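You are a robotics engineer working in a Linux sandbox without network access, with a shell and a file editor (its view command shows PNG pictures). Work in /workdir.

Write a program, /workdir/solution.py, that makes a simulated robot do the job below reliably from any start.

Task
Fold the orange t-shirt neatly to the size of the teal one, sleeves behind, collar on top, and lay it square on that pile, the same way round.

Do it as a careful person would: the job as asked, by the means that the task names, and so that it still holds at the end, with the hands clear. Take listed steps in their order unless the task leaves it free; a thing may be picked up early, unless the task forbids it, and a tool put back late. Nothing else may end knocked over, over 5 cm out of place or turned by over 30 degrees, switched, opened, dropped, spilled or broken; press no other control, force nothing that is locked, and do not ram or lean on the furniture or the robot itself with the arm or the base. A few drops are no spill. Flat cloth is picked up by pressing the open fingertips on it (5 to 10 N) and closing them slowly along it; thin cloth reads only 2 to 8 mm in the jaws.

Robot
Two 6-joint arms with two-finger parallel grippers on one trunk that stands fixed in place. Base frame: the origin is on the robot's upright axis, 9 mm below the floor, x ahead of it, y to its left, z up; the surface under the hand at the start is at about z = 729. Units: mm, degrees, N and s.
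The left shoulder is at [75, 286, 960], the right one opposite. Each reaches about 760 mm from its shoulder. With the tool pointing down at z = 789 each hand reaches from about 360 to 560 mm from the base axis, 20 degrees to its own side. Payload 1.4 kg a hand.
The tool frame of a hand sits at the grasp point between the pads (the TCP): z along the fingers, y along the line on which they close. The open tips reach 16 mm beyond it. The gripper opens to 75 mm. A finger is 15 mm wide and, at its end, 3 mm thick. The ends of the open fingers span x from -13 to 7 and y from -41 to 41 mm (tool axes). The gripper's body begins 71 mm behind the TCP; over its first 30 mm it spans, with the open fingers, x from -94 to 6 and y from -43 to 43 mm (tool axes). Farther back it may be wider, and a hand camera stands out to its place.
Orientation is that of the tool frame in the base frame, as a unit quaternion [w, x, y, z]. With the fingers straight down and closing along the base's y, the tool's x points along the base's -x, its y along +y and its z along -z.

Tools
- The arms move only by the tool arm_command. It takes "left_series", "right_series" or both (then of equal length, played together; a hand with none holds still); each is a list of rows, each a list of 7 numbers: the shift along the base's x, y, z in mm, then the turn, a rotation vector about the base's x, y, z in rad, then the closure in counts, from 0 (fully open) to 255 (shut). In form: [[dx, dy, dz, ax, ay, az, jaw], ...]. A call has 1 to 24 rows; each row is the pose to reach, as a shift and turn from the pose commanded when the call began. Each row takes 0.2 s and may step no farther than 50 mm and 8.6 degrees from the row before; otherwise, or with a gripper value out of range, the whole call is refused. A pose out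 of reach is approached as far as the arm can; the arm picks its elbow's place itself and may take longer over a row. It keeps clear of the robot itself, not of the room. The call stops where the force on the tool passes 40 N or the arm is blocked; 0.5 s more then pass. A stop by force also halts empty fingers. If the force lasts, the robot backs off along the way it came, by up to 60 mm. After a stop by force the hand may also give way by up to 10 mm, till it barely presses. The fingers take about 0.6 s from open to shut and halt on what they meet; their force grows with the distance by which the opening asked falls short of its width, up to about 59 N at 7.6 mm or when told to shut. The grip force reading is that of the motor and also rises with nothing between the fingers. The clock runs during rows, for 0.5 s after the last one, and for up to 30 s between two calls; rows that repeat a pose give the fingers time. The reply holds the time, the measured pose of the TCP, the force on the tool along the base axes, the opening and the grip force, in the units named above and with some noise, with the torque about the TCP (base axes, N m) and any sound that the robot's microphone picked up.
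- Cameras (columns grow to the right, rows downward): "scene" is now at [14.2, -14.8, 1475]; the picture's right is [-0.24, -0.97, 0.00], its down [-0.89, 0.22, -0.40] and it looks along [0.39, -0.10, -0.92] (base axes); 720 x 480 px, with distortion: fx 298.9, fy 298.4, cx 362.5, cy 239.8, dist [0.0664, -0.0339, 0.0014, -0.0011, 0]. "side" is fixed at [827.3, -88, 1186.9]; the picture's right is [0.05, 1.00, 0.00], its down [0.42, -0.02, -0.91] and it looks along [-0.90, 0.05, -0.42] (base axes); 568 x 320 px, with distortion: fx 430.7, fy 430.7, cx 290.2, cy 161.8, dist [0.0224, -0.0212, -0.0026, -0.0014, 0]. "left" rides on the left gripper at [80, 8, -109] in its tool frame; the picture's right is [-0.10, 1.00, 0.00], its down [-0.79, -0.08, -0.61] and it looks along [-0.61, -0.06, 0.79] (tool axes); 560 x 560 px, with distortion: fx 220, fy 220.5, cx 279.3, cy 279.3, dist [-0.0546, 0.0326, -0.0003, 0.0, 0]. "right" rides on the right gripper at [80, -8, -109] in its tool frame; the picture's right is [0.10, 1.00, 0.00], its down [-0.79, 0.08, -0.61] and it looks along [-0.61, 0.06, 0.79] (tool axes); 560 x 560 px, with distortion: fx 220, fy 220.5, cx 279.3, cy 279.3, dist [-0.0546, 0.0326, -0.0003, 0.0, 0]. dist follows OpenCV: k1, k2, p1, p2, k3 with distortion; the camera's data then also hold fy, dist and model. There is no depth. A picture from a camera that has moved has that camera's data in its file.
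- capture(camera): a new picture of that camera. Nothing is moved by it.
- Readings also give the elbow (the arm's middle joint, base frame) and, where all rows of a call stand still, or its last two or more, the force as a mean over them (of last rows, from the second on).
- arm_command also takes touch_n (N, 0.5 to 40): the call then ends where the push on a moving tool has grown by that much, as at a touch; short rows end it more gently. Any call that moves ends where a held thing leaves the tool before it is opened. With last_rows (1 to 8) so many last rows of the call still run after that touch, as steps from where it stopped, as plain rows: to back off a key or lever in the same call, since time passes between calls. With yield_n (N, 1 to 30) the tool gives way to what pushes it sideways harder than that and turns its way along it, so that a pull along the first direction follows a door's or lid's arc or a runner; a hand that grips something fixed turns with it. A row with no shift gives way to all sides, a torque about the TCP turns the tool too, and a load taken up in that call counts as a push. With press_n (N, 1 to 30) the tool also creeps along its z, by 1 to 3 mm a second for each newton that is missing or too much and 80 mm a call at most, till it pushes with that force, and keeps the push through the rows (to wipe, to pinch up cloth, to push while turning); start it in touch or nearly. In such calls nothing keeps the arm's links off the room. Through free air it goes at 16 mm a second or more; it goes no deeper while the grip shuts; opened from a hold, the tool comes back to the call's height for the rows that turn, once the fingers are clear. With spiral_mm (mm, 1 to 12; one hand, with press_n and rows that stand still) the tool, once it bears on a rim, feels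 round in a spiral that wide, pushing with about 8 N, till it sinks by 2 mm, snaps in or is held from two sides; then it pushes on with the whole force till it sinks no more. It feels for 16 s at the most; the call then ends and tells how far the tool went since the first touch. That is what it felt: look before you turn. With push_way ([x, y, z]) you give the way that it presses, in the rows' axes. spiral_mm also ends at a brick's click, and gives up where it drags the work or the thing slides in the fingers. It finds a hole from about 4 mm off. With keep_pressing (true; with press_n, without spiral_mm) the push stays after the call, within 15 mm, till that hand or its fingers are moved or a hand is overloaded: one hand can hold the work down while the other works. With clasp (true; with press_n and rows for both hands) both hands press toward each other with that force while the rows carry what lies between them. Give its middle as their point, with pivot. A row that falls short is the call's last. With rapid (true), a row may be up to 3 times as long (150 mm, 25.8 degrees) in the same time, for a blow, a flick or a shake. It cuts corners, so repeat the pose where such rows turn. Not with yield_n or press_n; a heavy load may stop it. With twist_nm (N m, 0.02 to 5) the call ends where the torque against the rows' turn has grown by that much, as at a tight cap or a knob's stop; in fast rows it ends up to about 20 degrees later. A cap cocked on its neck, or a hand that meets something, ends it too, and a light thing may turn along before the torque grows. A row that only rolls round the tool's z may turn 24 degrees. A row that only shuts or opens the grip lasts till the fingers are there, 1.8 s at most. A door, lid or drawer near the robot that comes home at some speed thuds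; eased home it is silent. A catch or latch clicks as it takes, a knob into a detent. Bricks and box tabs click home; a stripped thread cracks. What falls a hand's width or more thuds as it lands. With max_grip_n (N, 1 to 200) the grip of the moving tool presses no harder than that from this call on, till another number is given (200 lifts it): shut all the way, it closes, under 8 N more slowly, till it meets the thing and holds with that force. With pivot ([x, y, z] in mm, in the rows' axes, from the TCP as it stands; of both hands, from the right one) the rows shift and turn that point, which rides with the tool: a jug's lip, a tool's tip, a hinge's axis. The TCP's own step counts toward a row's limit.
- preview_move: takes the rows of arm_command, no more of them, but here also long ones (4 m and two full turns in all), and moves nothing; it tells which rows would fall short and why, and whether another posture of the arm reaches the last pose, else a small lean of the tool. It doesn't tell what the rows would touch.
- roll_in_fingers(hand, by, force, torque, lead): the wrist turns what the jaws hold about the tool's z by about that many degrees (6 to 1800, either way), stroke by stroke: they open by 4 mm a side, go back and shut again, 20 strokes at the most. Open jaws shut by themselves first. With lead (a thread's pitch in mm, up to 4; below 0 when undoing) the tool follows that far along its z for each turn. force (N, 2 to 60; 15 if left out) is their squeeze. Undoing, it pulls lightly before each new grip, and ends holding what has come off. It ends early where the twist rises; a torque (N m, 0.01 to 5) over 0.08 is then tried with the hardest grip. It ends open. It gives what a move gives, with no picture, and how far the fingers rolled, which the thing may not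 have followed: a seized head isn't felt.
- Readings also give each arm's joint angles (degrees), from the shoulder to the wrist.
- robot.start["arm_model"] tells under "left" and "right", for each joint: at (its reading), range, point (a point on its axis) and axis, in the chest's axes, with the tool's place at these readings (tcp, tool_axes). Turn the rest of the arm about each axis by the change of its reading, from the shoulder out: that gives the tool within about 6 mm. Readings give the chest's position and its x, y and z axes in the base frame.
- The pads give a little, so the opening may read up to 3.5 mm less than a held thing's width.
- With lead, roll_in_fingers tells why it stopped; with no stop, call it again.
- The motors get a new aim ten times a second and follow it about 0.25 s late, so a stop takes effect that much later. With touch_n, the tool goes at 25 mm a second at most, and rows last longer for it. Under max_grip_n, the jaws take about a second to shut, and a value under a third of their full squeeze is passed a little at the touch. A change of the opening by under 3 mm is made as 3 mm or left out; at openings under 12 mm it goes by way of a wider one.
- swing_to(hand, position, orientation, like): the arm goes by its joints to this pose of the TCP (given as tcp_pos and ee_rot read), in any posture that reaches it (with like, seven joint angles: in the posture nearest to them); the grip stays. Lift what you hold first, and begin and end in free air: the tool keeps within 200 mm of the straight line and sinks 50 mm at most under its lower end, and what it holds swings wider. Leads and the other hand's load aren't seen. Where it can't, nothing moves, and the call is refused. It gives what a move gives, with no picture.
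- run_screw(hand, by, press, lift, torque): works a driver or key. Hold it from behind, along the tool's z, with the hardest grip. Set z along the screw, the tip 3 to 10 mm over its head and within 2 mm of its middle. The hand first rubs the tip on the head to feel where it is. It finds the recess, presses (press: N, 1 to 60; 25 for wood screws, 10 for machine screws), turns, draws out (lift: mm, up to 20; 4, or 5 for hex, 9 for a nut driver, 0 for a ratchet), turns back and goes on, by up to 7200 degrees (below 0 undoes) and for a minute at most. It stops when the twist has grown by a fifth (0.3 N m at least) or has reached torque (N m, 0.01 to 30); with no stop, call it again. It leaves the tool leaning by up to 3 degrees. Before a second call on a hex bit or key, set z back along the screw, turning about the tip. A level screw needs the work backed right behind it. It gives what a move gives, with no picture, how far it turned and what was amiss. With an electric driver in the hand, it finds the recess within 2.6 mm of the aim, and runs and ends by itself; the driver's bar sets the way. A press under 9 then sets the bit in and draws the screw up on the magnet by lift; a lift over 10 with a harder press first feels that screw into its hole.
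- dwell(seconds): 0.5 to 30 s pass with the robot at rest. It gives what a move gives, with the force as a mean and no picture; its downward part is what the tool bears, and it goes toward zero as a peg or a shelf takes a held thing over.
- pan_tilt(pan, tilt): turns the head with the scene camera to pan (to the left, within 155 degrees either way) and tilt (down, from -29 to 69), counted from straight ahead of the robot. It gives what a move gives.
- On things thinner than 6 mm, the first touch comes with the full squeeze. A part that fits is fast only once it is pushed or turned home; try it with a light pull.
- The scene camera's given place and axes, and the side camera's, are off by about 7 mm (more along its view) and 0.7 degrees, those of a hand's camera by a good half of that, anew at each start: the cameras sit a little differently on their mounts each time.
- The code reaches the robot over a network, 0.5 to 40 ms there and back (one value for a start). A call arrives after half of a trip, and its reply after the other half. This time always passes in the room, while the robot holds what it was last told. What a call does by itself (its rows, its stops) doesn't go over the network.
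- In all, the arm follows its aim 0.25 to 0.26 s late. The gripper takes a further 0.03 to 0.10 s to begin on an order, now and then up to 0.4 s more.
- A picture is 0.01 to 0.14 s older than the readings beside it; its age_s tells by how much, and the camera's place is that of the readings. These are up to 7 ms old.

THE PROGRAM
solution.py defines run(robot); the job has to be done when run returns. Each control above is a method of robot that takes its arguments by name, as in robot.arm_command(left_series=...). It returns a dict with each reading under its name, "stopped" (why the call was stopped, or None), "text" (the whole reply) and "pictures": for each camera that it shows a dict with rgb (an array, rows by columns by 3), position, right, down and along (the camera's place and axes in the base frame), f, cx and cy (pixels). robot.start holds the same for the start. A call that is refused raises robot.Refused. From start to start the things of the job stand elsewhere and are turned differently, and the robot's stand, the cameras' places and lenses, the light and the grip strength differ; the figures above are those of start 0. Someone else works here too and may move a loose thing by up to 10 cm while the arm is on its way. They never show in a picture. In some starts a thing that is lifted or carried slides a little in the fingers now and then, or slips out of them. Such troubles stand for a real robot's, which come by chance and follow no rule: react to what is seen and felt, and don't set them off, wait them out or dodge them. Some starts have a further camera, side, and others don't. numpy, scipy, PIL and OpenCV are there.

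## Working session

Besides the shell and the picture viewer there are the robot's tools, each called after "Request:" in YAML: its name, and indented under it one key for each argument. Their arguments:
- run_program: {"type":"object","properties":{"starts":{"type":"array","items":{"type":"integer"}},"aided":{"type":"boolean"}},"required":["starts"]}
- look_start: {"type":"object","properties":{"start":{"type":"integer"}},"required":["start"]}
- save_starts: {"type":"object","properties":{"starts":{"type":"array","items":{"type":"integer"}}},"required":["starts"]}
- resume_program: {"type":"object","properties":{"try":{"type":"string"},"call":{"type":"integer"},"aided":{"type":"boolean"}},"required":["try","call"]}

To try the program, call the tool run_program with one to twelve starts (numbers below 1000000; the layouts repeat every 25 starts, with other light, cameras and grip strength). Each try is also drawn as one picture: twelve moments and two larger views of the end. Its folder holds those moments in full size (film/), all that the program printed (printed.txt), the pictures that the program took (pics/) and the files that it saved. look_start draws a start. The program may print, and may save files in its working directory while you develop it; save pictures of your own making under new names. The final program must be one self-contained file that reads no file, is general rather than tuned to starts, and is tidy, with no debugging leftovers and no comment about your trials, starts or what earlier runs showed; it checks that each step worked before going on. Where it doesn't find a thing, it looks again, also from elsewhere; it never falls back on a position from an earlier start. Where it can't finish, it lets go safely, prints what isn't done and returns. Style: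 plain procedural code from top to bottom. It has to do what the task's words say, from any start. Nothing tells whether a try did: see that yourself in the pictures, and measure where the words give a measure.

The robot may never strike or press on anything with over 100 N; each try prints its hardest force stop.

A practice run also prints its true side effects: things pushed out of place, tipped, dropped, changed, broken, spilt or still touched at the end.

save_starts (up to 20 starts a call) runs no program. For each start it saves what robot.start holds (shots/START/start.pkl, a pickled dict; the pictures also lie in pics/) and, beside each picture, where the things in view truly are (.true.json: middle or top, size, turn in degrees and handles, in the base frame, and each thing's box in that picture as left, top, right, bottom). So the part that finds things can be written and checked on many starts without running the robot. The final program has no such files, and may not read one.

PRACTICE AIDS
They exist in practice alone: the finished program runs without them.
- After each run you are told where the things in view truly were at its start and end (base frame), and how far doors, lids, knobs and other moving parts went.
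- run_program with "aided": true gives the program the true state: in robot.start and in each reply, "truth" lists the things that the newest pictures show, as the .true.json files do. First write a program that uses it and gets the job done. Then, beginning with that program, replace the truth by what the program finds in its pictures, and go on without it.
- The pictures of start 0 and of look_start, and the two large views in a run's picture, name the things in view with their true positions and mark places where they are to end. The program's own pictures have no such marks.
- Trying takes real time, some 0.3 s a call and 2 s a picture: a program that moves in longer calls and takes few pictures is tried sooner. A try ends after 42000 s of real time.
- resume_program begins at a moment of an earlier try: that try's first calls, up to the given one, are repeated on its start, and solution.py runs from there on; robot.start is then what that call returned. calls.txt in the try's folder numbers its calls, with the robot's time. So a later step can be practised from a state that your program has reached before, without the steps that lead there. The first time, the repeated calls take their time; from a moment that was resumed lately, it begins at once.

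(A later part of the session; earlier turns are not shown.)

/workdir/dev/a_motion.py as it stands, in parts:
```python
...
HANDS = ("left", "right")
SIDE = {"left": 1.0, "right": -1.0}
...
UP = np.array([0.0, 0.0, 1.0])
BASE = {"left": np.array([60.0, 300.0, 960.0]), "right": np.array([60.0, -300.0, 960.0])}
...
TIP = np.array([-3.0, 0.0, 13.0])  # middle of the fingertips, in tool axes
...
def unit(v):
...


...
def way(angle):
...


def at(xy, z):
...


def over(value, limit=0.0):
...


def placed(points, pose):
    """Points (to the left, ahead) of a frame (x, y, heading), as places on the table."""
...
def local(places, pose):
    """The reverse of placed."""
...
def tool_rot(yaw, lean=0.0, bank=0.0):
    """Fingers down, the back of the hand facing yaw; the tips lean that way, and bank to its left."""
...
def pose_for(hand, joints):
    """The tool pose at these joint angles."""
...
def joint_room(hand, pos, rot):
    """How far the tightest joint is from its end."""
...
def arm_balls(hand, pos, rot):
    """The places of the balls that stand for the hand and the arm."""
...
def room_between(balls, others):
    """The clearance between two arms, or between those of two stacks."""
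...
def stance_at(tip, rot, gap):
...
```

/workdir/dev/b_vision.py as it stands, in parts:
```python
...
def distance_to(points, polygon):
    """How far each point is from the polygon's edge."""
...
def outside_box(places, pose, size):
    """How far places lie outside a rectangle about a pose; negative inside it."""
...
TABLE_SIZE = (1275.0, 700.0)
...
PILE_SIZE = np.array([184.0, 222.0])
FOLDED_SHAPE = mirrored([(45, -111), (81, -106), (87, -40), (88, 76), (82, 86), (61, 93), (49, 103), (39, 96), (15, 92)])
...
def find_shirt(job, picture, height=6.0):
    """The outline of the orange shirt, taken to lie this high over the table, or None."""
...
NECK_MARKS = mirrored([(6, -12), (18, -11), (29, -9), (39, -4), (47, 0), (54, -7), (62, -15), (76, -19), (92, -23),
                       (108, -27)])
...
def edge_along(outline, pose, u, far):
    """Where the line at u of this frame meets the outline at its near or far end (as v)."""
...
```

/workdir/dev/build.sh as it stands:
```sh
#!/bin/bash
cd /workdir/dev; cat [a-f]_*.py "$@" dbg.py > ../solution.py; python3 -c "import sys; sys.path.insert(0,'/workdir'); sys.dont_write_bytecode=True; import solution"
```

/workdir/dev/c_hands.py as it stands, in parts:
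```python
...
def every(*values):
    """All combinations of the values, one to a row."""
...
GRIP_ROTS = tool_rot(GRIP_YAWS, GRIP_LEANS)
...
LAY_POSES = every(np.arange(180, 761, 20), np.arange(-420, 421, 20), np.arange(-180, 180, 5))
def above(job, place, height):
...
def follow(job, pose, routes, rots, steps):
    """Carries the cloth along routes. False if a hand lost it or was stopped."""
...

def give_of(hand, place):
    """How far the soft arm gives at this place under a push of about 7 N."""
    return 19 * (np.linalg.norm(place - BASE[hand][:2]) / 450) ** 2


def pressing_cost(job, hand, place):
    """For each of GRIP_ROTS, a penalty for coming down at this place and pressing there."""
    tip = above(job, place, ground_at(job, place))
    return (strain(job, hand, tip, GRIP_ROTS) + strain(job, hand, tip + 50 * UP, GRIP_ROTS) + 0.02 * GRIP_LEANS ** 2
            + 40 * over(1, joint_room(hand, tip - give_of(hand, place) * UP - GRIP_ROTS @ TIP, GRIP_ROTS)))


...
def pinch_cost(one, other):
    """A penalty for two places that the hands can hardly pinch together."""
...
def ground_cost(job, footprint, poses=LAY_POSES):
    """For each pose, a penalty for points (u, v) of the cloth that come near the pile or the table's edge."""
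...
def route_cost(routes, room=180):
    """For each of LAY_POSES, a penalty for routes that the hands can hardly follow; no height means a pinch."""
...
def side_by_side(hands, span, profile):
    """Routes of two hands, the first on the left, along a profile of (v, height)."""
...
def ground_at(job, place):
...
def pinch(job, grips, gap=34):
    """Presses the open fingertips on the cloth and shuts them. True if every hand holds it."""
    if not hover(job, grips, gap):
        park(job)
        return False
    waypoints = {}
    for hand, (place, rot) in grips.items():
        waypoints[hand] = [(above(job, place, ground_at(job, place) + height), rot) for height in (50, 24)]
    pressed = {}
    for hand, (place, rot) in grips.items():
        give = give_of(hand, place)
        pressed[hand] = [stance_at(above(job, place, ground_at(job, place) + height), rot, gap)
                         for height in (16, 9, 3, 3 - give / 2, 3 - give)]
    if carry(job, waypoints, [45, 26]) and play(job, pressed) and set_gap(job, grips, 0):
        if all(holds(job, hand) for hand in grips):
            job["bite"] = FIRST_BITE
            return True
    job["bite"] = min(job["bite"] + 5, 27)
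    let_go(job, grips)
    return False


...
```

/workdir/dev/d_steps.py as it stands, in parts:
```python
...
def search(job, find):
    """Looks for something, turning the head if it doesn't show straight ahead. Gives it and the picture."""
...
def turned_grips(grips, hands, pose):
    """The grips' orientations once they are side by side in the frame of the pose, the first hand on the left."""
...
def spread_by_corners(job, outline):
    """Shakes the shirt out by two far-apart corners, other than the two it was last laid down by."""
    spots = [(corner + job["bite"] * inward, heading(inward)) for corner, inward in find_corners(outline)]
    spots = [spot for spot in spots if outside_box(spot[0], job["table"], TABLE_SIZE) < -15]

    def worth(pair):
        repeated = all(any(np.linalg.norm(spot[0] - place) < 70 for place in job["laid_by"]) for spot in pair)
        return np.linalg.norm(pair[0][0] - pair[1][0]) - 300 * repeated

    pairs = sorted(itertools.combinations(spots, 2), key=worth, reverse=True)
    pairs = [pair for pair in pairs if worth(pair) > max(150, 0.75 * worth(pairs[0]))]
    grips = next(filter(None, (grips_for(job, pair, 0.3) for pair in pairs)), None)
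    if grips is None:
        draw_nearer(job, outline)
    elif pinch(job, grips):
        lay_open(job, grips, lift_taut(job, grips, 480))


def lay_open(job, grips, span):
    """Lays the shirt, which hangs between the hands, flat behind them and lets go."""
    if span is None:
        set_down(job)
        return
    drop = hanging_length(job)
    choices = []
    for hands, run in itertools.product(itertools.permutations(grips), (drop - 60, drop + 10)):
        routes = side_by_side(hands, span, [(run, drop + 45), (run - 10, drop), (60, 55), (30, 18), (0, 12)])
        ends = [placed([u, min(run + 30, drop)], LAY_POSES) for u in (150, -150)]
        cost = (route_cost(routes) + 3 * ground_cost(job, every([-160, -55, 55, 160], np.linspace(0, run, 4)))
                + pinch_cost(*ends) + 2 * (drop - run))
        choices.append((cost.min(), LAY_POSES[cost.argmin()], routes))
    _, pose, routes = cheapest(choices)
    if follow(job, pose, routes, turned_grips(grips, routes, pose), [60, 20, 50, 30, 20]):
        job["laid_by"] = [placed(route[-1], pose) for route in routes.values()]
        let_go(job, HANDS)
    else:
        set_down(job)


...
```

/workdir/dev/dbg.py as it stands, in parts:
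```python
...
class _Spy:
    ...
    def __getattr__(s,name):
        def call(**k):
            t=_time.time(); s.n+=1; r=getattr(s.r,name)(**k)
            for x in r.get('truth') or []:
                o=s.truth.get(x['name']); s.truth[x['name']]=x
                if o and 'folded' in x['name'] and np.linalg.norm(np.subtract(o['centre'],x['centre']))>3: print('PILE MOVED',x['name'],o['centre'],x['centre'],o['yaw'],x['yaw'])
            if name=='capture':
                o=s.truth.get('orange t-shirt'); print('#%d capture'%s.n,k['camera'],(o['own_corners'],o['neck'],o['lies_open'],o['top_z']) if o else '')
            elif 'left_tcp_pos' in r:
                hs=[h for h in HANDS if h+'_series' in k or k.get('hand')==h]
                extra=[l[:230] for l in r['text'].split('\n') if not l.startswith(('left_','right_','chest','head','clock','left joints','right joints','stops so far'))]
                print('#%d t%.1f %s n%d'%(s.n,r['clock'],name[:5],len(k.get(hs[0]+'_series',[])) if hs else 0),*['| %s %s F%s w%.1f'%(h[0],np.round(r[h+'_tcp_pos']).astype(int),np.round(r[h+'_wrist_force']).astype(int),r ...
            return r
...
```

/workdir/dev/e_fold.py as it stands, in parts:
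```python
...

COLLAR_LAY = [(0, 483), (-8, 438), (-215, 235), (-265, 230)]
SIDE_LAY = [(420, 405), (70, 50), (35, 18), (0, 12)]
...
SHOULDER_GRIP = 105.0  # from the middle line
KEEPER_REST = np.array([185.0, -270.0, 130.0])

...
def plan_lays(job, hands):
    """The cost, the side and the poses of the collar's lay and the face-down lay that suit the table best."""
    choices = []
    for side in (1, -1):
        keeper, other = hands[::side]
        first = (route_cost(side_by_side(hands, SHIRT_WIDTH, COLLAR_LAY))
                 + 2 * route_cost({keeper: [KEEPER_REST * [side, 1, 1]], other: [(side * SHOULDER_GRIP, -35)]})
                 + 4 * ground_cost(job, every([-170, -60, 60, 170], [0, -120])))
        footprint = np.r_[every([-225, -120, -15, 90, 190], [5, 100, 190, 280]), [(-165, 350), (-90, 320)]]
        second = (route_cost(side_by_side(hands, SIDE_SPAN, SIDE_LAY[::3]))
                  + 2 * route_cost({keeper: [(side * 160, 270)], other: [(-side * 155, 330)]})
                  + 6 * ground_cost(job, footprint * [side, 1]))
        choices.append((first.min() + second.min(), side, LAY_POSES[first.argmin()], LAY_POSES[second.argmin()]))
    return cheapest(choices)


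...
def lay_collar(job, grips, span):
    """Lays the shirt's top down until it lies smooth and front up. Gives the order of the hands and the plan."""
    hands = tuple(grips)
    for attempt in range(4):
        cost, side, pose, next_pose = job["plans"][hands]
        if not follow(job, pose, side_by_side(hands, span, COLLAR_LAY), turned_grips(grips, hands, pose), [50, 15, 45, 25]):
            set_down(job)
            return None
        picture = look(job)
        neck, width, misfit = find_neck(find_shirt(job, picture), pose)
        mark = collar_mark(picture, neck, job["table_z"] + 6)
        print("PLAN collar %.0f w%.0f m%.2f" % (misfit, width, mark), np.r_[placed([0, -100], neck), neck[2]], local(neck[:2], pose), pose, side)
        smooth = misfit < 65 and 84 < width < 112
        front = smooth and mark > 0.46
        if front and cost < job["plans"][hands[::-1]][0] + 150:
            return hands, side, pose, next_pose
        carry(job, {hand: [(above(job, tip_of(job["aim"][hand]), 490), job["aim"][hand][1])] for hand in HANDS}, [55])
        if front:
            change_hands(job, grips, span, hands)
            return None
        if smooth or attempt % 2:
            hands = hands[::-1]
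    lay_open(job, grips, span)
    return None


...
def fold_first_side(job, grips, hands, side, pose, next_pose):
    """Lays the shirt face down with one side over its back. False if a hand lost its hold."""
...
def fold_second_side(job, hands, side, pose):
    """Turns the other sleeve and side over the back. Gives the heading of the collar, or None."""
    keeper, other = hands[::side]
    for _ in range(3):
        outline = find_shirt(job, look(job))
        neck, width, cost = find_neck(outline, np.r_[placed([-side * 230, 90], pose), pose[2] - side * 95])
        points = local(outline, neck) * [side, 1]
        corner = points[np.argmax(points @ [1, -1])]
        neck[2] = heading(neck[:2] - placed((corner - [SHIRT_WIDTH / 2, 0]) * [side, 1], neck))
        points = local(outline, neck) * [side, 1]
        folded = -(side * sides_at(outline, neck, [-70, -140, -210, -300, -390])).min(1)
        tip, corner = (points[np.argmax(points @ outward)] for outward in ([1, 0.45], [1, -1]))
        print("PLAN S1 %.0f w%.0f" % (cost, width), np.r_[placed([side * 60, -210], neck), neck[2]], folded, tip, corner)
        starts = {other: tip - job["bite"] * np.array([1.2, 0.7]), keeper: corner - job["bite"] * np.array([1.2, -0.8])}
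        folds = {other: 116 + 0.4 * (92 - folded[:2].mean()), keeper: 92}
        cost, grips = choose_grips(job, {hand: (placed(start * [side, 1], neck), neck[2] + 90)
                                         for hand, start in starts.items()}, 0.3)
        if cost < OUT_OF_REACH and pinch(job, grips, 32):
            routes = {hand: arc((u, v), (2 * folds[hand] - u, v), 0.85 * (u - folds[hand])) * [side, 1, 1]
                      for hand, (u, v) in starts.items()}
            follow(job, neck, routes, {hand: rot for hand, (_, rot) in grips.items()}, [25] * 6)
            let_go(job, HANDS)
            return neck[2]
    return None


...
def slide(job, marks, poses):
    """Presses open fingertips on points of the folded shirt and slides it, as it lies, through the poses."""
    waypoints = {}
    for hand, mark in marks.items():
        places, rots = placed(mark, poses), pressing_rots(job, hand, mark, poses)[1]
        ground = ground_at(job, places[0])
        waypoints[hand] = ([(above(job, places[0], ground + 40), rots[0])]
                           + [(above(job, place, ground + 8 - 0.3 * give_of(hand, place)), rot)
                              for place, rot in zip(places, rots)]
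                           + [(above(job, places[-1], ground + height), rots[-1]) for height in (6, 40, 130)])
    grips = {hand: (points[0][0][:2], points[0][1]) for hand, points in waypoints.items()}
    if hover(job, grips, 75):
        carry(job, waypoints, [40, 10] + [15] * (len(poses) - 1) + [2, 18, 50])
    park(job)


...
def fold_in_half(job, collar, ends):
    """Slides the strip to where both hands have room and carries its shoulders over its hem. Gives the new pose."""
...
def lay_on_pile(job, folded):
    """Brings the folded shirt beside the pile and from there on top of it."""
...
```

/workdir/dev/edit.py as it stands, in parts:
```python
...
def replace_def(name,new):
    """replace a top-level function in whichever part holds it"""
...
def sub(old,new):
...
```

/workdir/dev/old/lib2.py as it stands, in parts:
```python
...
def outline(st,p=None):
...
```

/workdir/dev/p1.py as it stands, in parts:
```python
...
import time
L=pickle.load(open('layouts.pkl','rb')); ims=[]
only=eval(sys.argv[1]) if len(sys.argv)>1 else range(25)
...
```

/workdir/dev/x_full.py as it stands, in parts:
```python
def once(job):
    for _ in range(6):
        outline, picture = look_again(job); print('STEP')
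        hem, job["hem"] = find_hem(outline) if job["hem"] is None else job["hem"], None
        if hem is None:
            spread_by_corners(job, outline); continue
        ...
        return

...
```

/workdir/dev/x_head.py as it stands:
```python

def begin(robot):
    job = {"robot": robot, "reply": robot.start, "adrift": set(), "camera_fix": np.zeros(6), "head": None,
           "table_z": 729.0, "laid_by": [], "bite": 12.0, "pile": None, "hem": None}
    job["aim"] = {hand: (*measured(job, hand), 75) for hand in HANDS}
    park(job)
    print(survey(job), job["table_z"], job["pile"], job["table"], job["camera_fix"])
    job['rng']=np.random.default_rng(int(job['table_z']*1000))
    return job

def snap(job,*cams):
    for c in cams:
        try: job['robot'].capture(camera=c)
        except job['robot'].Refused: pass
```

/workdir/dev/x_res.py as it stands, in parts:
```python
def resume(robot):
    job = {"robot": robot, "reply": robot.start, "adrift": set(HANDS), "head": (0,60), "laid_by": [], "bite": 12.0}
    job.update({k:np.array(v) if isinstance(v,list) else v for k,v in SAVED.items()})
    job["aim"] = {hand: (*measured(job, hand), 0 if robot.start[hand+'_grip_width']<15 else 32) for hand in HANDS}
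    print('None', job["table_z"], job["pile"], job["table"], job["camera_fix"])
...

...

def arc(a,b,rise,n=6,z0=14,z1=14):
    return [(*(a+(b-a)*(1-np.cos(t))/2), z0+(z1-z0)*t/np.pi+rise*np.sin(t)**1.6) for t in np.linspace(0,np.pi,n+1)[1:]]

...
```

View /workdir/tmp/m.png

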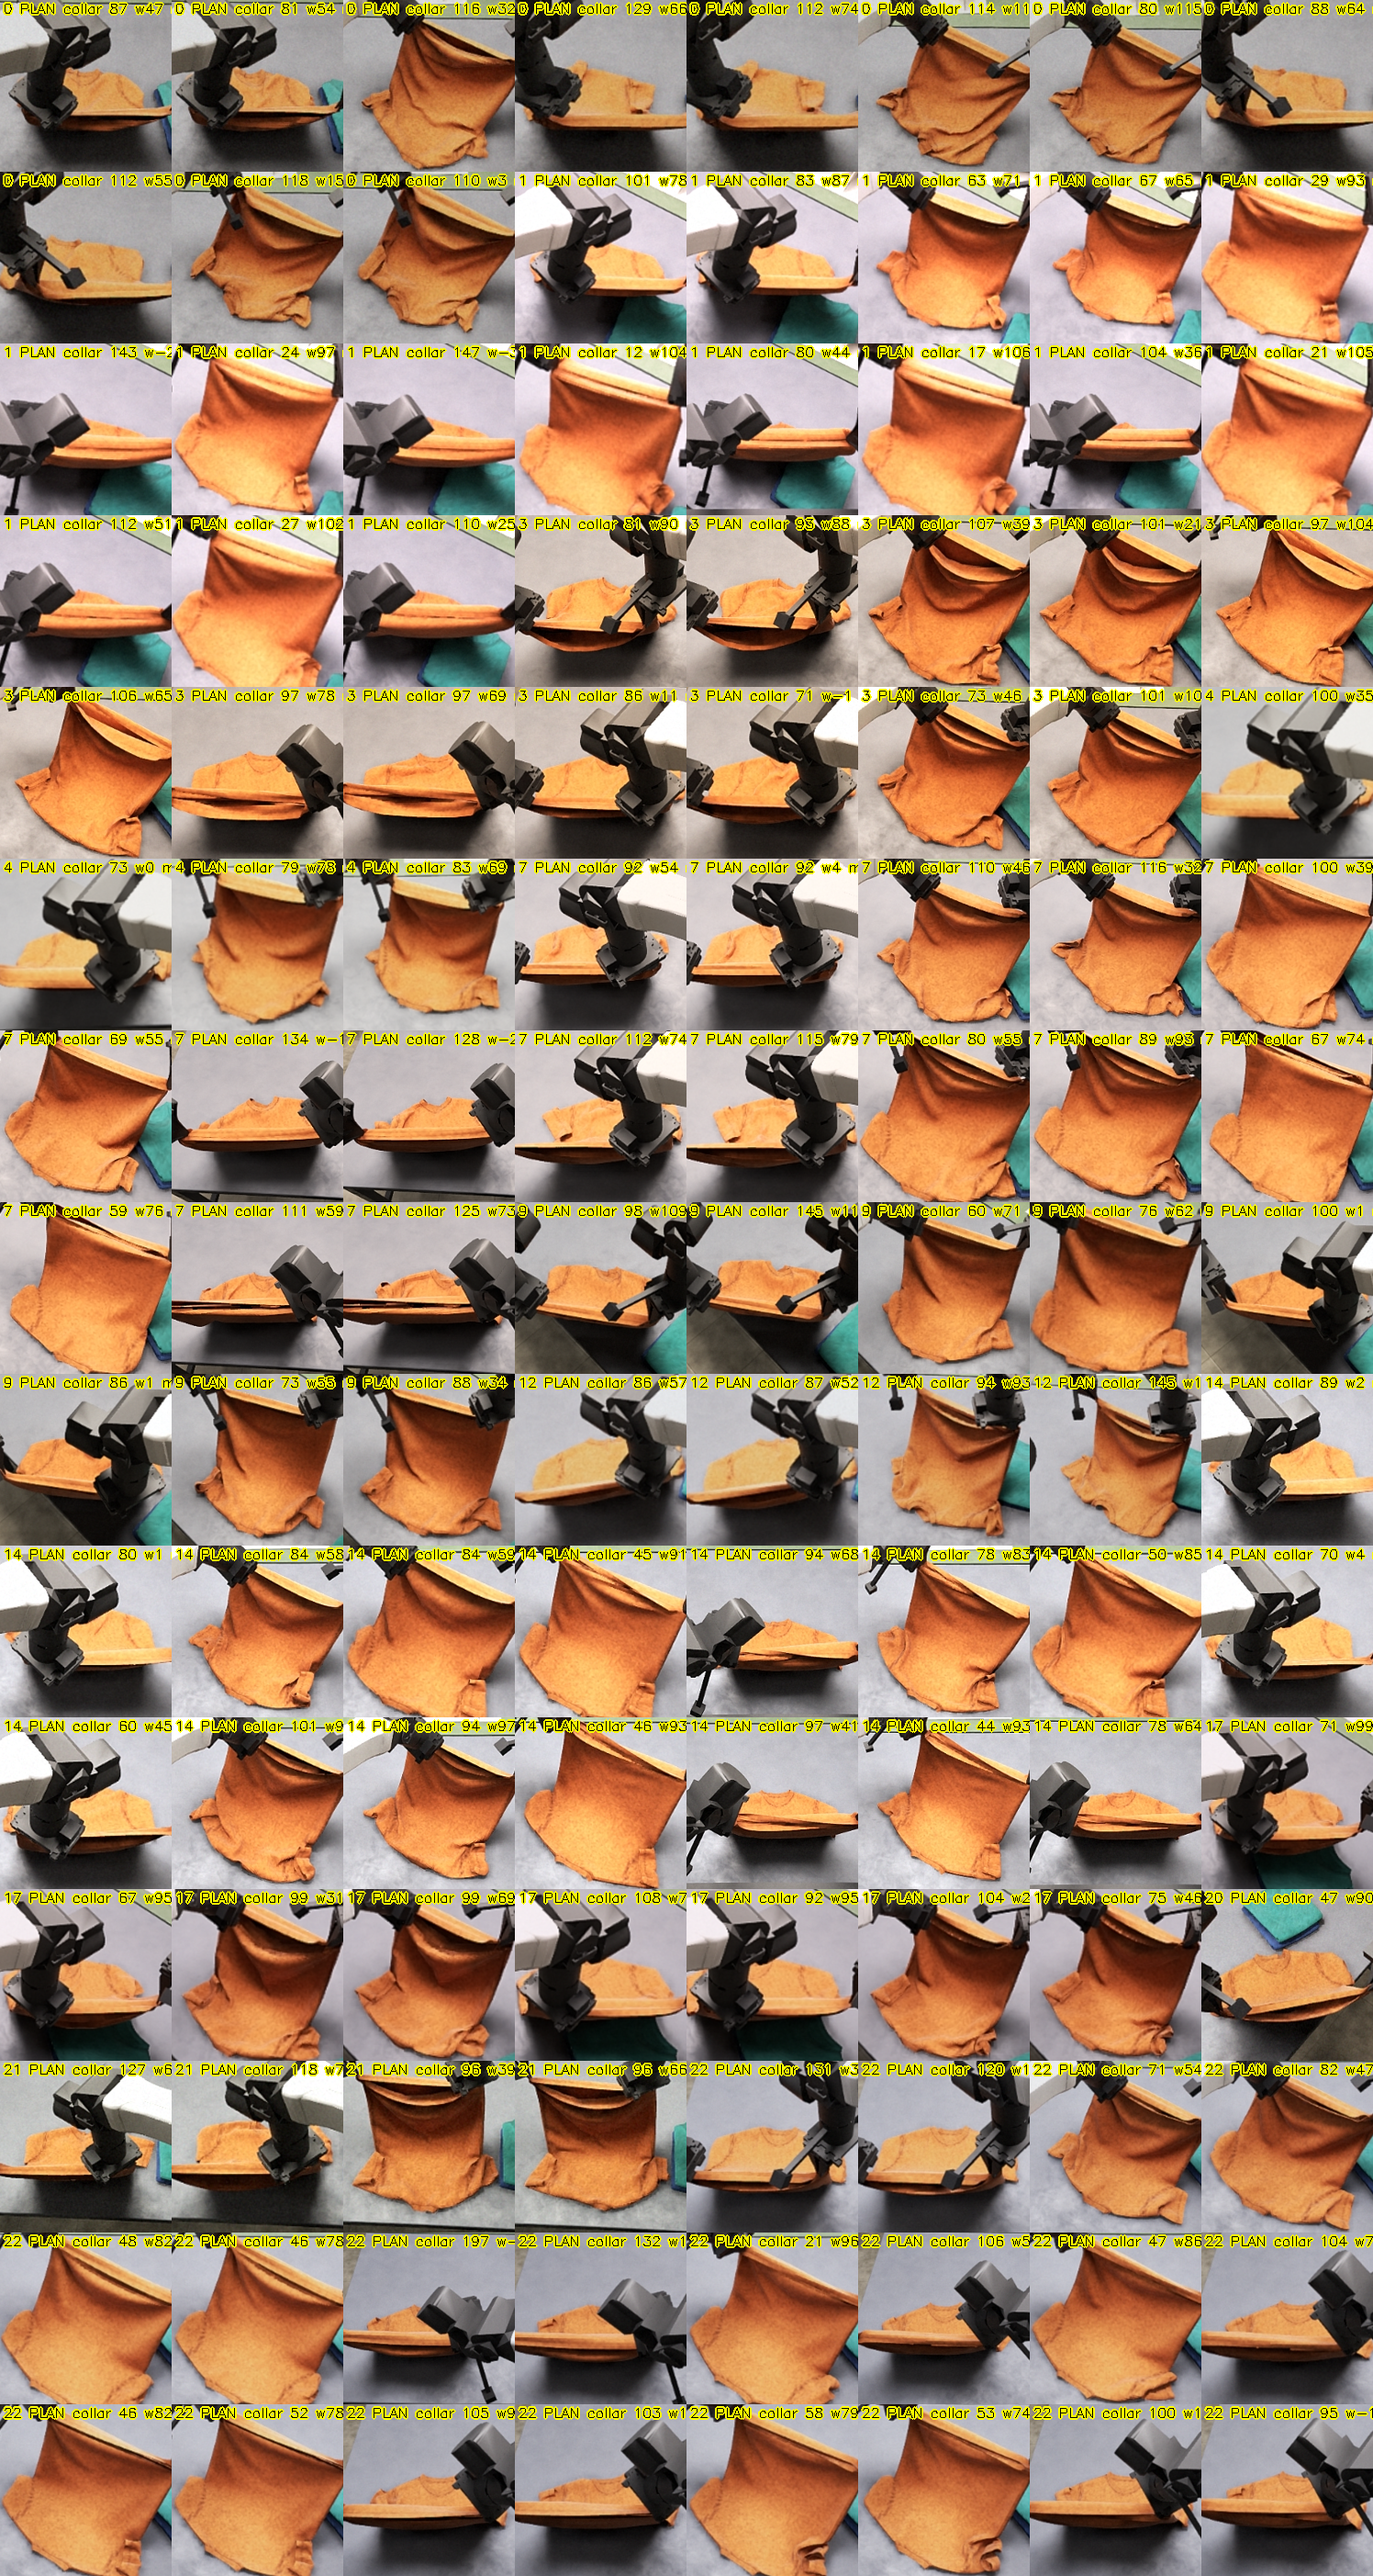

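```bash
cd /workdir/dev
grep -h -B1 "PILE MOVED folded teal" ../runs/034_start{7,12,20,21}/log.txt | grep -v '^--' | cut -c1-170 | head -30; grep -h -B3 "stopped in row" ../runs/034_start3/log.txt | cut -c1-330; grep -h -E "PLAN (neck|S1)" ../runs/034_start20/log.txt;  python3 seq.py 034 "PLAN" 3 "[20]"; python3 -c "
import cv2; a=cv2.imread('/workdir/tmp/m.png'); cv2.imwrite('/workdir/tmp/m.png',cv2.resize(a,None,fx=.7,fy=.7,interpolation=cv2.INTER_AREA))"
```

```text
PILE MOVED folded blue t-shirt [414.0, -331.0, 732.0] [416.0, -335.0, 732.0] -70.0 -71.0
PILE MOVED folded teal t-shirt [420.0, -330.0, 754.0] [421.0, -336.0, 754.0] -71.0 -73.0
PILE MOVED folded blue t-shirt [471.0, -70.0, 730.0] [472.0, -74.0, 730.0] -115.0 -113.0
PILE MOVED folded teal t-shirt [472.0, -76.0, 751.0] [473.0, -79.0, 751.0] -113.0 -111.0
#69 t103.9 swing n0 | r [ 187 -540  996] F[ 0 -4  2] w32.0
PILE MOVED folded teal t-shirt [473.0, -79.0, 751.0] [471.0, -84.0, 751.0] -111.0 -107.0
#100 t175.1 arm_c n1 | l [633 472 747] F[0 1 0] w32.2 | r [595   9 756] F[ 2  2 -1] w32.2
PILE MOVED folded teal t-shirt [470.0, -85.0, 751.0] [466.0, -88.0, 751.0] -107.0 -110.0
PILE MOVED folded blue t-shirt [468.0, -84.0, 730.0] [463.0, -86.0, 730.0] -110.0 -111.0
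PILE MOVED folded teal t-shirt [464.0, -90.0, 751.0] [456.0, -95.0, 751.0] -112.0 -113.0
#138 t277.1 arm_c n1 | l [654 410 747] F[0 0 0] w31.8 | r [589 -11 760] F[2 1 0] w32.5 !! right hand out of reach, approached as far as the arm can: row 1 (row 1: the arm
PILE MOVED folded teal t-shirt [456.0, -95.0, 751.0] [448.0, -100.0, 751.0] -113.0 -116.0
#55 t78.8 arm_c n23 | l [598 585 740] F[-11  -4   3] w1.7 | r [582 141 781] F[-10  -7   2] w2.1
PILE MOVED folded teal t-shirt [663.0, 76.0, 744.0] [667.0, 71.0, 744.0] -56.0 -53.0
#102 t188.5 arm_c n3 | l [718 228 744] F[0 0 1] w32.5 | r [436 -47 755] F[-3 -2  2] w35.0
PILE MOVED folded teal t-shirt [458.0, -170.0, 741.0] [458.0, -172.0, 738.0] -94.0 -94.0
<< hanging_length 345.0
PILE MOVED folded teal t-shirt [458.0, -172.0, 741.0] [453.0, -168.0, 741.0] -94.0 -98.0
#117 t219.8 arm_c n5 | l [726 326 728] F[-10   0   9] w32.2 | r [476 -53 760] F[-7 -1 19] w35.3
PILE MOVED folded teal t-shirt [453.0, -168.0, 737.0] [462.0, -165.0, 735.0] -98.0 -99.0
#119 t221.6 arm_c n1 | l [728 326 728] F[-4  0  6] w32.2 | r [486 -50 762] F[-5  0 21] w32.2
PILE MOVED folded teal t-shirt [462.0, -165.0, 737.0] [460.0, -168.0, 741.0] -99.0 -98.0
#149 t303.0 arm_c n5 | l [721 137 742] F[-8  1  8] w34.7 | r [ 725 -147  748] F[-4  0  7] w35.0
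#150 t303.9 arm_c n1 | l [722 135 741] F[-2  1  7] w2.8 | r [ 727 -145  748] F[2 0 7] w1.2
<< pinch r [ 707. -151.] yaw35 lean45 l [705. 141.] yaw-35 lean45 True
#151 t306.5 arm_c n12 | l [694 147 869] F[ 0  0 -1] w2.8 | r [ 696 -157  872] F[ 1 -1  0] w0.0 !! stopped in row 5 (right hand): the held thing left the tool; the commanded pose is now the measured one
PLAN neck 49 w102 [414.54  17.57  30.97] [ 12.31 -17.85]
PLAN S1 82 w97 [468.87 222.46  72.11] [176.5  151.86 133.54 108.47  79.59] [167.65 -58.04] [ 149.93 -393.72]
```

View /workdir/tmp/m.png

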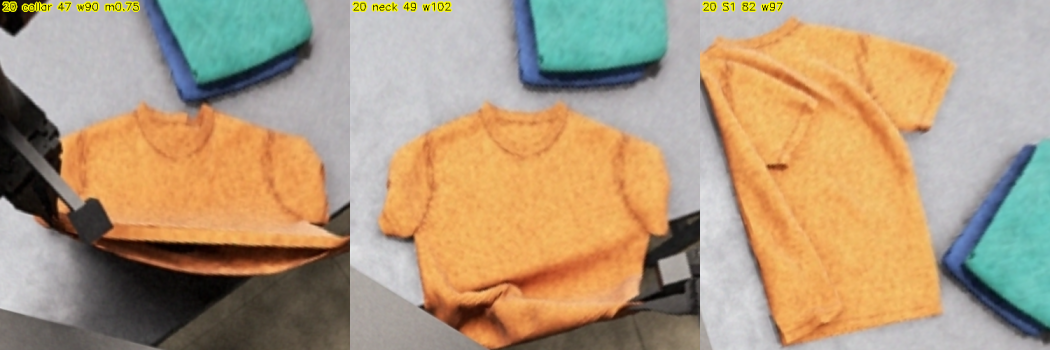

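```bash
cd /workdir/dev && cat > p2.py <<'E'
from S import *
D=[]
for f in glob.glob('/workdir/runs/%s*/log.txt'%sys.argv[1]):
    ls=[l for l in open(f).read().split('\n') if not l.startswith('PILE')]; tz=float([l for l in ls if l.startswith('None ')][0].split()[1])
    for k,l in enumerate(ls):
        if l.startswith('<< pinch') and l.endswith('True'):
            for h,x,y,yaw,lean in re.findall(r'([lr]) \[ *(-?\d+)\. +(-?\d+)\.\] yaw(-?\d+) lean(-?\d+)',l):
                hand={'l':'left','r':'right'}[h]; P=np.array([x,y],float); R=tool_rot(float(yaw),float(lean)); row=[np.linalg.norm(P-BASE[hand][:2])]
                for b in (3,2,1):
                    m=re.search(r'\| %s \[(.*?)\] F\[(.*?)\] w([\d.]+)'%h,ls[k-b]); T=np.array(m[1].split(),float)+R@TIP; F=np.array(m[2].split(),float)
                    o=unit(P-BASE[hand][:2]); row+=[(T[:2]-P)@o,SIDE[hand]*(T[:2]-P)@[-o[1],o[0]],T[2]-tz]+[F[2]]*(b==1)
                D.append(row)
D=np.array(D)
for a,b in zip([200,330,400,460,520,570,620],[330,400,460,520,570,620,700]):
    d=D[(D[:,0]>a)&(D[:,0]<=b)]
    if len(d): print(len(d),np.median(d,0),d.std(0)[-4:-2])
E
python3 p2.py 034
```

```text
7 [316.3   3.5   0.9  27.7   3.3  -0.1   5.7   4.5  -1.9   5.7   7. ] [1.5 1.1]
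24 [379.8   4.1  -1.6  29.9   4.   -1.3   4.9   7.3  -2.3   5.1   7. ] [3.9 1.8]
23 [421.3   3.6  -2.6  30.7   4.5  -1.9   6.7   8.2  -2.8   5.7   8. ] [3.6 2.2]
22 [478.2   4.2  -1.6  32.3   4.7  -0.9   7.3   8.3  -2.1   7.8   8. ] [6.4 2.3]
10 [544.3   2.5  -1.   31.9  12.6  -0.8   9.5  17.6  -2.7   8.8   7.5] [5.2 2.4]
15 [601.9   2.7  -0.4  33.3  21.4  -1.2  10.1  23.4  -2.9  10.1   7. ] [5.1 3. ]
28 [659.8   1.   -1.1  31.3  26.6  -1.8  12.   28.7  -3.4  11.4   6. ] [3.3 1.4]
```

```bash
cd /workdir/dev && python3 - <<'E'
from edit import *
import re
s=open('x_res.py').read()
s=s[:s.index('def arc(')]
s=s.replace('"bite": 12.0}','"bite": 12.0, "hem": None}')
open('x_res.py','w').write(s)
replace_def('give_of','''
def give_of(hand, place):
    """How the soft arm gives at this place, outward and up, under a push of about 7 N."""
    outward = place - BASE[hand][:2]
    distance = np.linalg.norm(outward)
    return at(np.interp(distance, [300, 480, 600, 660], [3, 8, 23, 29]) * unit(outward), 19 * (distance / 450) ** 2)
''')
sub('tip - give_of(hand, place) * UP - GRIP_ROTS','tip - give_of(hand, place) - GRIP_ROTS')
sub('''        give = give_of(hand, place)
        pressed[hand] = [stance_at(above(job, place, ground_at(job, place) + height), rot, gap)
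                         for height in (16, 9, 3, 3 - give / 2, 3 - give)]''','''        pressed[hand] = [stance_at(above(job, place, ground_at(job, place) + height) - push * give_of(hand, place), rot, gap)
                         for height, push in ((16, 0), (9, 0), (3, 0), (3, 0.5), (3, 1))]''')
sub('above(job, place, ground + 8 - 0.3 * give_of(hand, place))','above(job, place, ground + 8) - 0.3 * give_of(hand, place)')
replace_def('find_neck','''
def find_neck(outline, expected, marks=NECK_MARKS):
    """The pose between the two points of the collar, near the expected one; their distance; and the misfit."""
    polygon = cv2.approxPolyDP(outline.astype(np.float32), 1.2, True)[:, 0]

    def misses(guess):
        widening, left_slope, right_slope = guess[3:]
        u, v = marks.T
        points = np.c_[u + widening * np.clip(u / 47, -1, 1), v + (left_slope * over(u, 60) + right_slope * over(-u, 60)) / 50]
        return np.r_[distance_to(placed(points, guess), polygon), guess[3:] / 3, (guess[2] - expected[2]) / 4,
                     np.full(4, local(guess[:2], expected)[0] / 16)]

    guesses = [np.r_[placed([u, edge_along(outline, expected, u, True) + 10], expected), expected[2], 0, 0, 0]
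               for u in range(-45, 46, 15)]
    best = min((least_squares(misses, guess, loss="soft_l1", f_scale=3, max_nfev=30) for guess in guesses),
               key=lambda fit: fit.cost)
    return best.x[:3], 94 + 2 * best.x[3], best.cost
''')
sub('''        neck, width, cost = find_neck(outline, np.r_[placed([-side * 230, 90], pose), pose[2] - side * 95])
''','''        expected = np.r_[placed([-side * 230, 90], pose), pose[2] - side * 95]
        neck, width, cost = find_neck(outline, expected, NECK_MARKS[side * NECK_MARKS[:, 0] > -70])
''')
sub('COLLAR_LAY = [(0, 483), (-8, 438), (-215, 235), (-265, 230)]','COLLAR_LAY = [(130, 480), (20, 400), (-150, 290), (-310, 220)]')
sub('[185.0, -270.0, 130.0]','[185.0, -300.0, 130.0]')
sub('''                 + 4 * ground_cost(job, every([-170, -60, 60, 170], [0, -120])))''','''                 + 4 * ground_cost(job, every([-170, -60, 60, 170], [0, -120]))
                 + 1.5 * over(abs((LAY_POSES[:, :2] * way(LAY_POSES[:, 2] + 90)).sum(-1)), 40))''')
sub('''        if not follow(job, pose, side_by_side(hands, span, COLLAR_LAY), turned_grips(grips, hands, pose), [50, 15, 45, 25]):
''','''        rots = turned_grips(grips, hands, pose)
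        if not (follow(job, pose, side_by_side(hands, span, COLLAR_LAY[:1]), rots, [45])
                and follow(job, pose, side_by_side(hands, span, COLLAR_LAY[1:]), rots, [40, 45, 35])):
''')
sub('''                + pinch_cost(*ends) + 2 * (drop - run))''','''                + pinch_cost(*ends) + route_cost(side_by_side(hands, span, [(0,)])) + 2 * (drop - run))''')
sub('''    spots = [spot for spot in spots if outside_box(spot[0], job["table"], TABLE_SIZE) < -15]
''','''    spots = [spot for spot in spots if outside_box(spot[0], job["table"], TABLE_SIZE) < -15
             and not -12 < outside_box(spot[0], job["pile"], PILE_SIZE) < 30]
''')
sub('for attempt in range(4):\n        cost, side','for attempt in range(3):\n        cost, side')
E
sed -i 's/for _ in range(6):/for _ in range(5):\n        if job["reply"]["clock"]>170: return/' x_full.py
python3 p1.py "[9,12,16,17,19,20]" | cut -c1-160 | sed -n '1p;3p;5p;10p;13p;17,22p'; ./build.sh x_head.py x_res.py x_full.py; cat > fake2.py <<'E'
"""dry run of the folding steps on a kinematic robot with synthetic outlines"""
from S import *
L=pickle.load(open('layouts.pkl','rb')); _print=print
def print(*a,**k): pass
class R:
    def __init__(r): r.p={h:(*pose_for(h,[SIDE[h]*62,0,100,70,0,0]),32) for h in HANDS}; r.reset()
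    def reset(r): r.room=999; r.lim=99; r.dev=0
    def rep(r):
        d={'text':'','stopped':None}
        for h,(p,Rm,g) in r.p.items():
            x,y,z,w=Rotation.from_matrix(Rm).as_quat(); d.update({h+'_tcp_pos':p,h+'_ee_rot':[w,x,y,z],h+'_grip_width':max(g,2)})
        return d
    def arm_command(r,rapid=False,**k):
        B={h:arm_balls(h,*r.p[h][:2]) for h in HANDS}
        for h in HANDS:
            if h+'_series' in k:
                rows=np.array(k[h+'_series']); p,Rm,g=r.p[h]; Rs=Rotation.from_rotvec(rows[:,3:6]).as_matrix()@Rm
                r.lim=min(r.lim,joint_room(h,p+rows[:,:3],Rs).min()); B[h]=arm_balls(h,p+rows[:,:3],Rs); r.p[h]=(p+rows[-1,:3],Rs[-1],75*(1-rows[-1,6]/255))
        r.room=min(r.room,room_between(*B.values()).min()); return r.rep()
def dense(P): P=np.asarray(P,float); return np.vstack([np.linspace(a,b,int(np.linalg.norm(a-b)/2)+2)[:-1] for a,b in zip(P,np.roll(P,-1,0))])
top=[(0,-12),(29,-9),(47,0),(62,-15)]; FULL=top+[(140,-40),(252,-93),(198,-177),(150,-172),(151,-428)]; NARROW=top+[(90,-23),(84,-428)]
def shape(a,b): return np.vstack([a,np.array(b)[::-1]*[-1,1]])
W={}
look=lambda job:None; find_shirt=lambda *a:dense(placed(W['shape'],W['pose'])); look_again=lambda job,h=0:(find_shirt(),None)
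_slide=slide
def slide(job,marks,poses): _slide(job,marks,poses); W['pose']=poses[-1]; W['n']+=1
_cg=choose_grips
def choose_grips(*a): r=_cg(*a); W['c'].append(int(r[0])); return r
_lg=let_go
def let_go(job,hands,*a): W['t']=[int(np.degrees(np.arccos(-job['aim'][h][1][2,2]))) for h in hands]; _lg(job,hands,*a)
def rep(n): _print('| %s c%s r%.0f j%.0f t%s'%(n,W['c'][:2],r.room,r.lim,W.get('t')),end=' '); r.reset(); W['c']=[]
for n in eval(sys.argv[1]):
  P={h:plan_lays(L[n],h) for h in (HANDS,HANDS[::-1])}
  for hands,(c,side,a,b) in P.items():
    if c>P[hands[::-1]][0]+150: continue
    r=R(); job=dict(L[n],robot=r,reply=r.rep(),aim=dict(r.p),adrift=set(),bite=12.); W.update(c=[],n=0); _print('%2d'%n,'ta'[hands!=HANDS],end=' ')
    grips=choose_grips(job,{h:(placed([s*145,-310],a),a[2]-s*45) for h,s in zip(hands,(1,-1))},.3)[1]; W['c']=[]
    for h in HANDS: r.p[h]=job['aim'][h]=stance_at(above(job,grips[h][0],220),grips[h][1],0)
    W.update(shape=shape(FULL,FULL),pose=a); fold_first_side(job,grips,hands,side,a,b); rep('S1')
    W.update(shape=shape(*[FULL,NARROW][::side]),pose=np.r_[placed([-side*230,90],b),b[2]-side*95]); col=fold_second_side(job,hands,side,b); rep('S2')
    W.update(shape=shape(NARROW,NARROW)); f=fold_in_half(job,W['pose'][2],hands[::-side]); rep('H')
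    if f is not None: W.update(shape=FOLDED_SHAPE,pose=f,n=0); lay_on_pile(job,f); rep('T%d'%W['n'])
    _print(flush=True)
E
nproc; time (for k in "[0,1,2]" "[4,8,9]" "[12,13,15]" "[16,17]" "[19,20]" "[10,21]"; do OMP_NUM_THREADS=1 python3 fake2.py $k > /tmp/f2_${k:1:2}.txt 2>&1 & done; wait); cat /tmp/f2_*.txt | sort -n; rm /tmp/f2_*
```

```text
 0 |   79  1 [560. -40.   0.] [280.  60. -10.] H [ 220.  -40. -180.] |  154  1 [380.  40. 165.] [ 660.    0. -180.] H [ 220.   40. -180.]
 2 |  491 -1 [560.  60.   5.] [300. 120.  -5.] H [280.  80. 170.] |  213  1 [400. 120. 175.] [720.  80. 175.] H [260.  80. 170.]
 4 |  140 -1 [560.  40.   0.] [320.   0.   5.] H [360. 320. 135.] |  154  1 [380.  40. 165.] [ 660.    0. -180.] H [320. 260. 150.]
 9 |  489 -1 [560.  40.   0.] [340. -60.  10.] H [240.  60. 165.] |  192  1 [400.  60. 170.] [ 680.  -20. -170.] H [240.  60. 165.]
12 |  695 -1 [560. 200.   0.] [280. 320. -15.] H [240. 280. 160.] |  391  1 [ 360.  240. -180.] [660. 240. 170.] H [240. 280. 160.]
16 |  255 -1 [540.  40.   0.] [280. 200. -10.] H [240. 380. 150.] |  229  1 [380.  80. 170.] [640. 280. 175.] H [240. 380. 150.]
17 |  765  1 [560. -20.   5.] [320. 160. -25.] H [ 240.   40. -180.] |  299  1 [440.  80. 170.] [ 700.  -20. -165.] H [240.  60. 170.]
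18 |   97 -1 [560.  40.   0.] [280. 160. -10.] H [260. 180. 155.] |  162  1 [380.  80. 170.] [660. 120. 170.] H [ 220.   40. -180.]
19 |  551 -1 [560.  80.  10.] [280. 360. -20.] H [260. 300. 135.] |  672  1 [ 420.  180. -180.] [600. 300. 175.] H [260. 300. 135.]
20 |  389 -1 [540.  60.   5.] [260. 280. -10.] H [260. 180. 130.] |  672  1 [380. 100. 175.] [620. 320. 175.] H [260. 180. 130.]
21 |  268 -1 [560. 140.   5.] [280. 180.  -5.] H [300. 280. 150.] |  211  1 [400. 140. 175.] [660. 140. 170.] H [260. 120. 170.]
2
                                                                   ~~~~~~~~~~~~~^^^^^^^^^^^^^^^^^^^^^^^^
                                                                   ~~~~~~~~~~~~~^^^^^^^^^^^^^^^^^^^^^^^^
                                                                   ~~~~~~~~~~~~~^^^^^^^^^^^^^^^^^^^^^^^^
                                                                   ~~~~~~~~~~~~~^^^^^^^^^^^^^^^^^^^^^^^^
                                                                   ~~~~~~~~~~~~~^^^^^^^^^^^^^^^^^^^^^^^^
                                                                   ~~~~~~~~~~~~~^^^^^^^^^^^^^^^^^^^^^^^^
                                             ~~~~~~~~~~~~~~~^^^^^^^^^^^^^^^^^^^^^^^^^^
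                                             ~~~~~~~~~~~~~~~^^^^^^^^^^^^^^^^^^^^^^^^^^
                                             ~~~~~~~~~~~~~~~^^^^^^^^^^^^^^^^^^^^^^^^^^
                                             ~~~~~~~~~~~~~~~^^^^^^^^^^^^^^^^^^^^^^^^^^
                                             ~~~~~~~~~~~~~~~^^^^^^^^^^^^^^^^^^^^^^^^^^
                                             ~~~~~~~~~~~~~~~^^^^^^^^^^^^^^^^^^^^^^^^^^
                              ~~~~^^^^^
                              ~~~~^^^^^
                              ~~~~^^^^^
                              ~~~~^^^^^
                              ~~~~^^^^^
                              ~~~~^^^^^
                     ^^^^^^^^^^^^^^^^^^^^
                     ^^^^^^^^^^^^^^^^^^^^
                     ^^^^^^^^^^^^^^^^^^^^
                     ^^^^^^^^^^^^^^^^^^^^
                     ^^^^^^^^^^^^^^^^^^^^
                     ^^^^^^^^^^^^^^^^^^^^
    W.update(shape=shape(FULL,FULL),pose=a); fold_first_side(job,grips,hands,side,a,b); rep('S1')
    W.update(shape=shape(FULL,FULL),pose=a); fold_first_side(job,grips,hands,side,a,b); rep('S1')
    W.update(shape=shape(FULL,FULL),pose=a); fold_first_side(job,grips,hands,side,a,b); rep('S1')
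    W.update(shape=shape(FULL,FULL),pose=a); fold_first_side(job,grips,hands,side,a,b); rep('S1')
    W.update(shape=shape(FULL,FULL),pose=a); fold_first_side(job,grips,hands,side,a,b); rep('S1')
    W.update(shape=shape(FULL,FULL),pose=a); fold_first_side(job,grips,hands,side,a,b); rep('S1')
    outline = find_shirt(job, look(job))
    outline = find_shirt(job, look(job))
    outline = find_shirt(job, look(job))
    outline = find_shirt(job, look(job))
    outline = find_shirt(job, look(job))
    outline = find_shirt(job, look(job))
    return corrected(job["robot"].capture(camera="scene")["pictures"]["scene"], job["camera_fix"])
    return corrected(job["robot"].capture(camera="scene")["pictures"]["scene"], job["camera_fix"])
    return corrected(job["robot"].capture(camera="scene")["pictures"]["scene"], job["camera_fix"])
    return corrected(job["robot"].capture(camera="scene")["pictures"]["scene"], job["camera_fix"])
    return corrected(job["robot"].capture(camera="scene")["pictures"]["scene"], job["camera_fix"])
    return corrected(job["robot"].capture(camera="scene")["pictures"]["scene"], job["camera_fix"])
    shoulder = follow(job, pose, {keeper: [rest]}, rots, [40]) and take_shoulder(job, other, side, pose)
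    shoulder = follow(job, pose, {keeper: [rest]}, rots, [40]) and take_shoulder(job, other, side, pose)
    shoulder = follow(job, pose, {keeper: [rest]}, rots, [40]) and take_shoulder(job, other, side, pose)
    shoulder = follow(job, pose, {keeper: [rest]}, rots, [40]) and take_shoulder(job, other, side, pose)
    shoulder = follow(job, pose, {keeper: [rest]}, rots, [40]) and take_shoulder(job, other, side, pose)
    shoulder = follow(job, pose, {keeper: [rest]}, rots, [40]) and take_shoulder(job, other, side, pose)
  File "/workdir/dev/b_vision.py", line 40, in look
  File "/workdir/dev/b_vision.py", line 40, in look
  File "/workdir/dev/b_vision.py", line 40, in look
  File "/workdir/dev/b_vision.py", line 40, in look
  File "/workdir/dev/b_vision.py", line 40, in look
  File "/workdir/dev/b_vision.py", line 40, in look
  File "/workdir/dev/e_fold.py", line 104, in take_shoulder
  File "/workdir/dev/e_fold.py", line 104, in take_shoulder
  File "/workdir/dev/e_fold.py", line 104, in take_shoulder
  File "/workdir/dev/e_fold.py", line 104, in take_shoulder
  File "/workdir/dev/e_fold.py", line 104, in take_shoulder
  File "/workdir/dev/e_fold.py", line 104, in take_shoulder
  File "/workdir/dev/e_fold.py", line 120, in fold_first_side
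  File "/workdir/dev/e_fold.py", line 120, in fold_first_side
  File "/workdir/dev/e_fold.py", line 120, in fold_first_side
  File "/workdir/dev/e_fold.py", line 120, in fold_first_side
  File "/workdir/dev/e_fold.py", line 120, in fold_first_side
  File "/workdir/dev/e_fold.py", line 120, in fold_first_side
  File "/workdir/dev/fake2.py", line 39, in <module>
  File "/workdir/dev/fake2.py", line 39, in <module>
  File "/workdir/dev/fake2.py", line 39, in <module>
  File "/workdir/dev/fake2.py", line 39, in <module>
  File "/workdir/dev/fake2.py", line 39, in <module>
  File "/workdir/dev/fake2.py", line 39, in <module>
 0 t Traceback (most recent call last):
AttributeError: 'R' object has no attribute 'capture'
AttributeError: 'R' object has no attribute 'capture'
AttributeError: 'R' object has no attribute 'capture'
AttributeError: 'R' object has no attribute 'capture'
AttributeError: 'R' object has no attribute 'capture'
AttributeError: 'R' object has no attribute 'capture'
 4 t Traceback (most recent call last):
10 a Traceback (most recent call last):
12 a Traceback (most recent call last):
16 t Traceback (most recent call last):
19 t Traceback (most recent call last):
real	0m9.981s
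user	0m18.354s
sys	0m1.478s
```

```bash
cd /workdir/dev && sed -i "s/^from S import \*/exec(open('S.py').read())/" fake2.py && python3 - <<'E'
from edit import *
sub('(first.min() + second.min(), side','(0.3 * first.min() + second.min(), side')
E
cat > f2.sh <<'E'
#!/bin/bash
cd /workdir/dev; export OMP_NUM_THREADS=1; python3 fake2.py "$1[::2]" > /tmp/fa.txt 2>&1 & python3 fake2.py "$1[1::2]" > /tmp/fb.txt 2>&1; wait; if grep -q Traceback /tmp/fa.txt; then tail -8 /tmp/fa.txt; else cat /tmp/fa.txt /tmp/fb.txt | sed 's/, /,/g' | sort -n; fi
E
chmod +x f2.sh; time ./f2.sh "[0,2,4,8,9,12,13,15,16,17,19,20]"
```

```text
                                                                                                         ~~~~~~~~~~~~~~~~^^^^^^^^^^^^^^^^^^
  File "/workdir/dev/e_fold.py", line 159, in fold_second_side
    let_go(job, HANDS)
    ~~~~~~^^^^^^^^^^^^
  File "/workdir/dev/fake2.py", line 30, in let_go
    def let_go(job,hands,*a): W['t']=[int(np.degrees(np.arccos(-job['aim'][h][1][2,2]))) for h in hands]; _lg(job,hands,*a)
                                      ~~~^^^^^^^^^^^^^^^^^^^^^^^^^^^^^^^^^^^^^^^^^^^^^^^
ValueError: cannot convert float NaN to integer
real	0m28.618s
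user	0m33.153s
sys	0m2.031s
```

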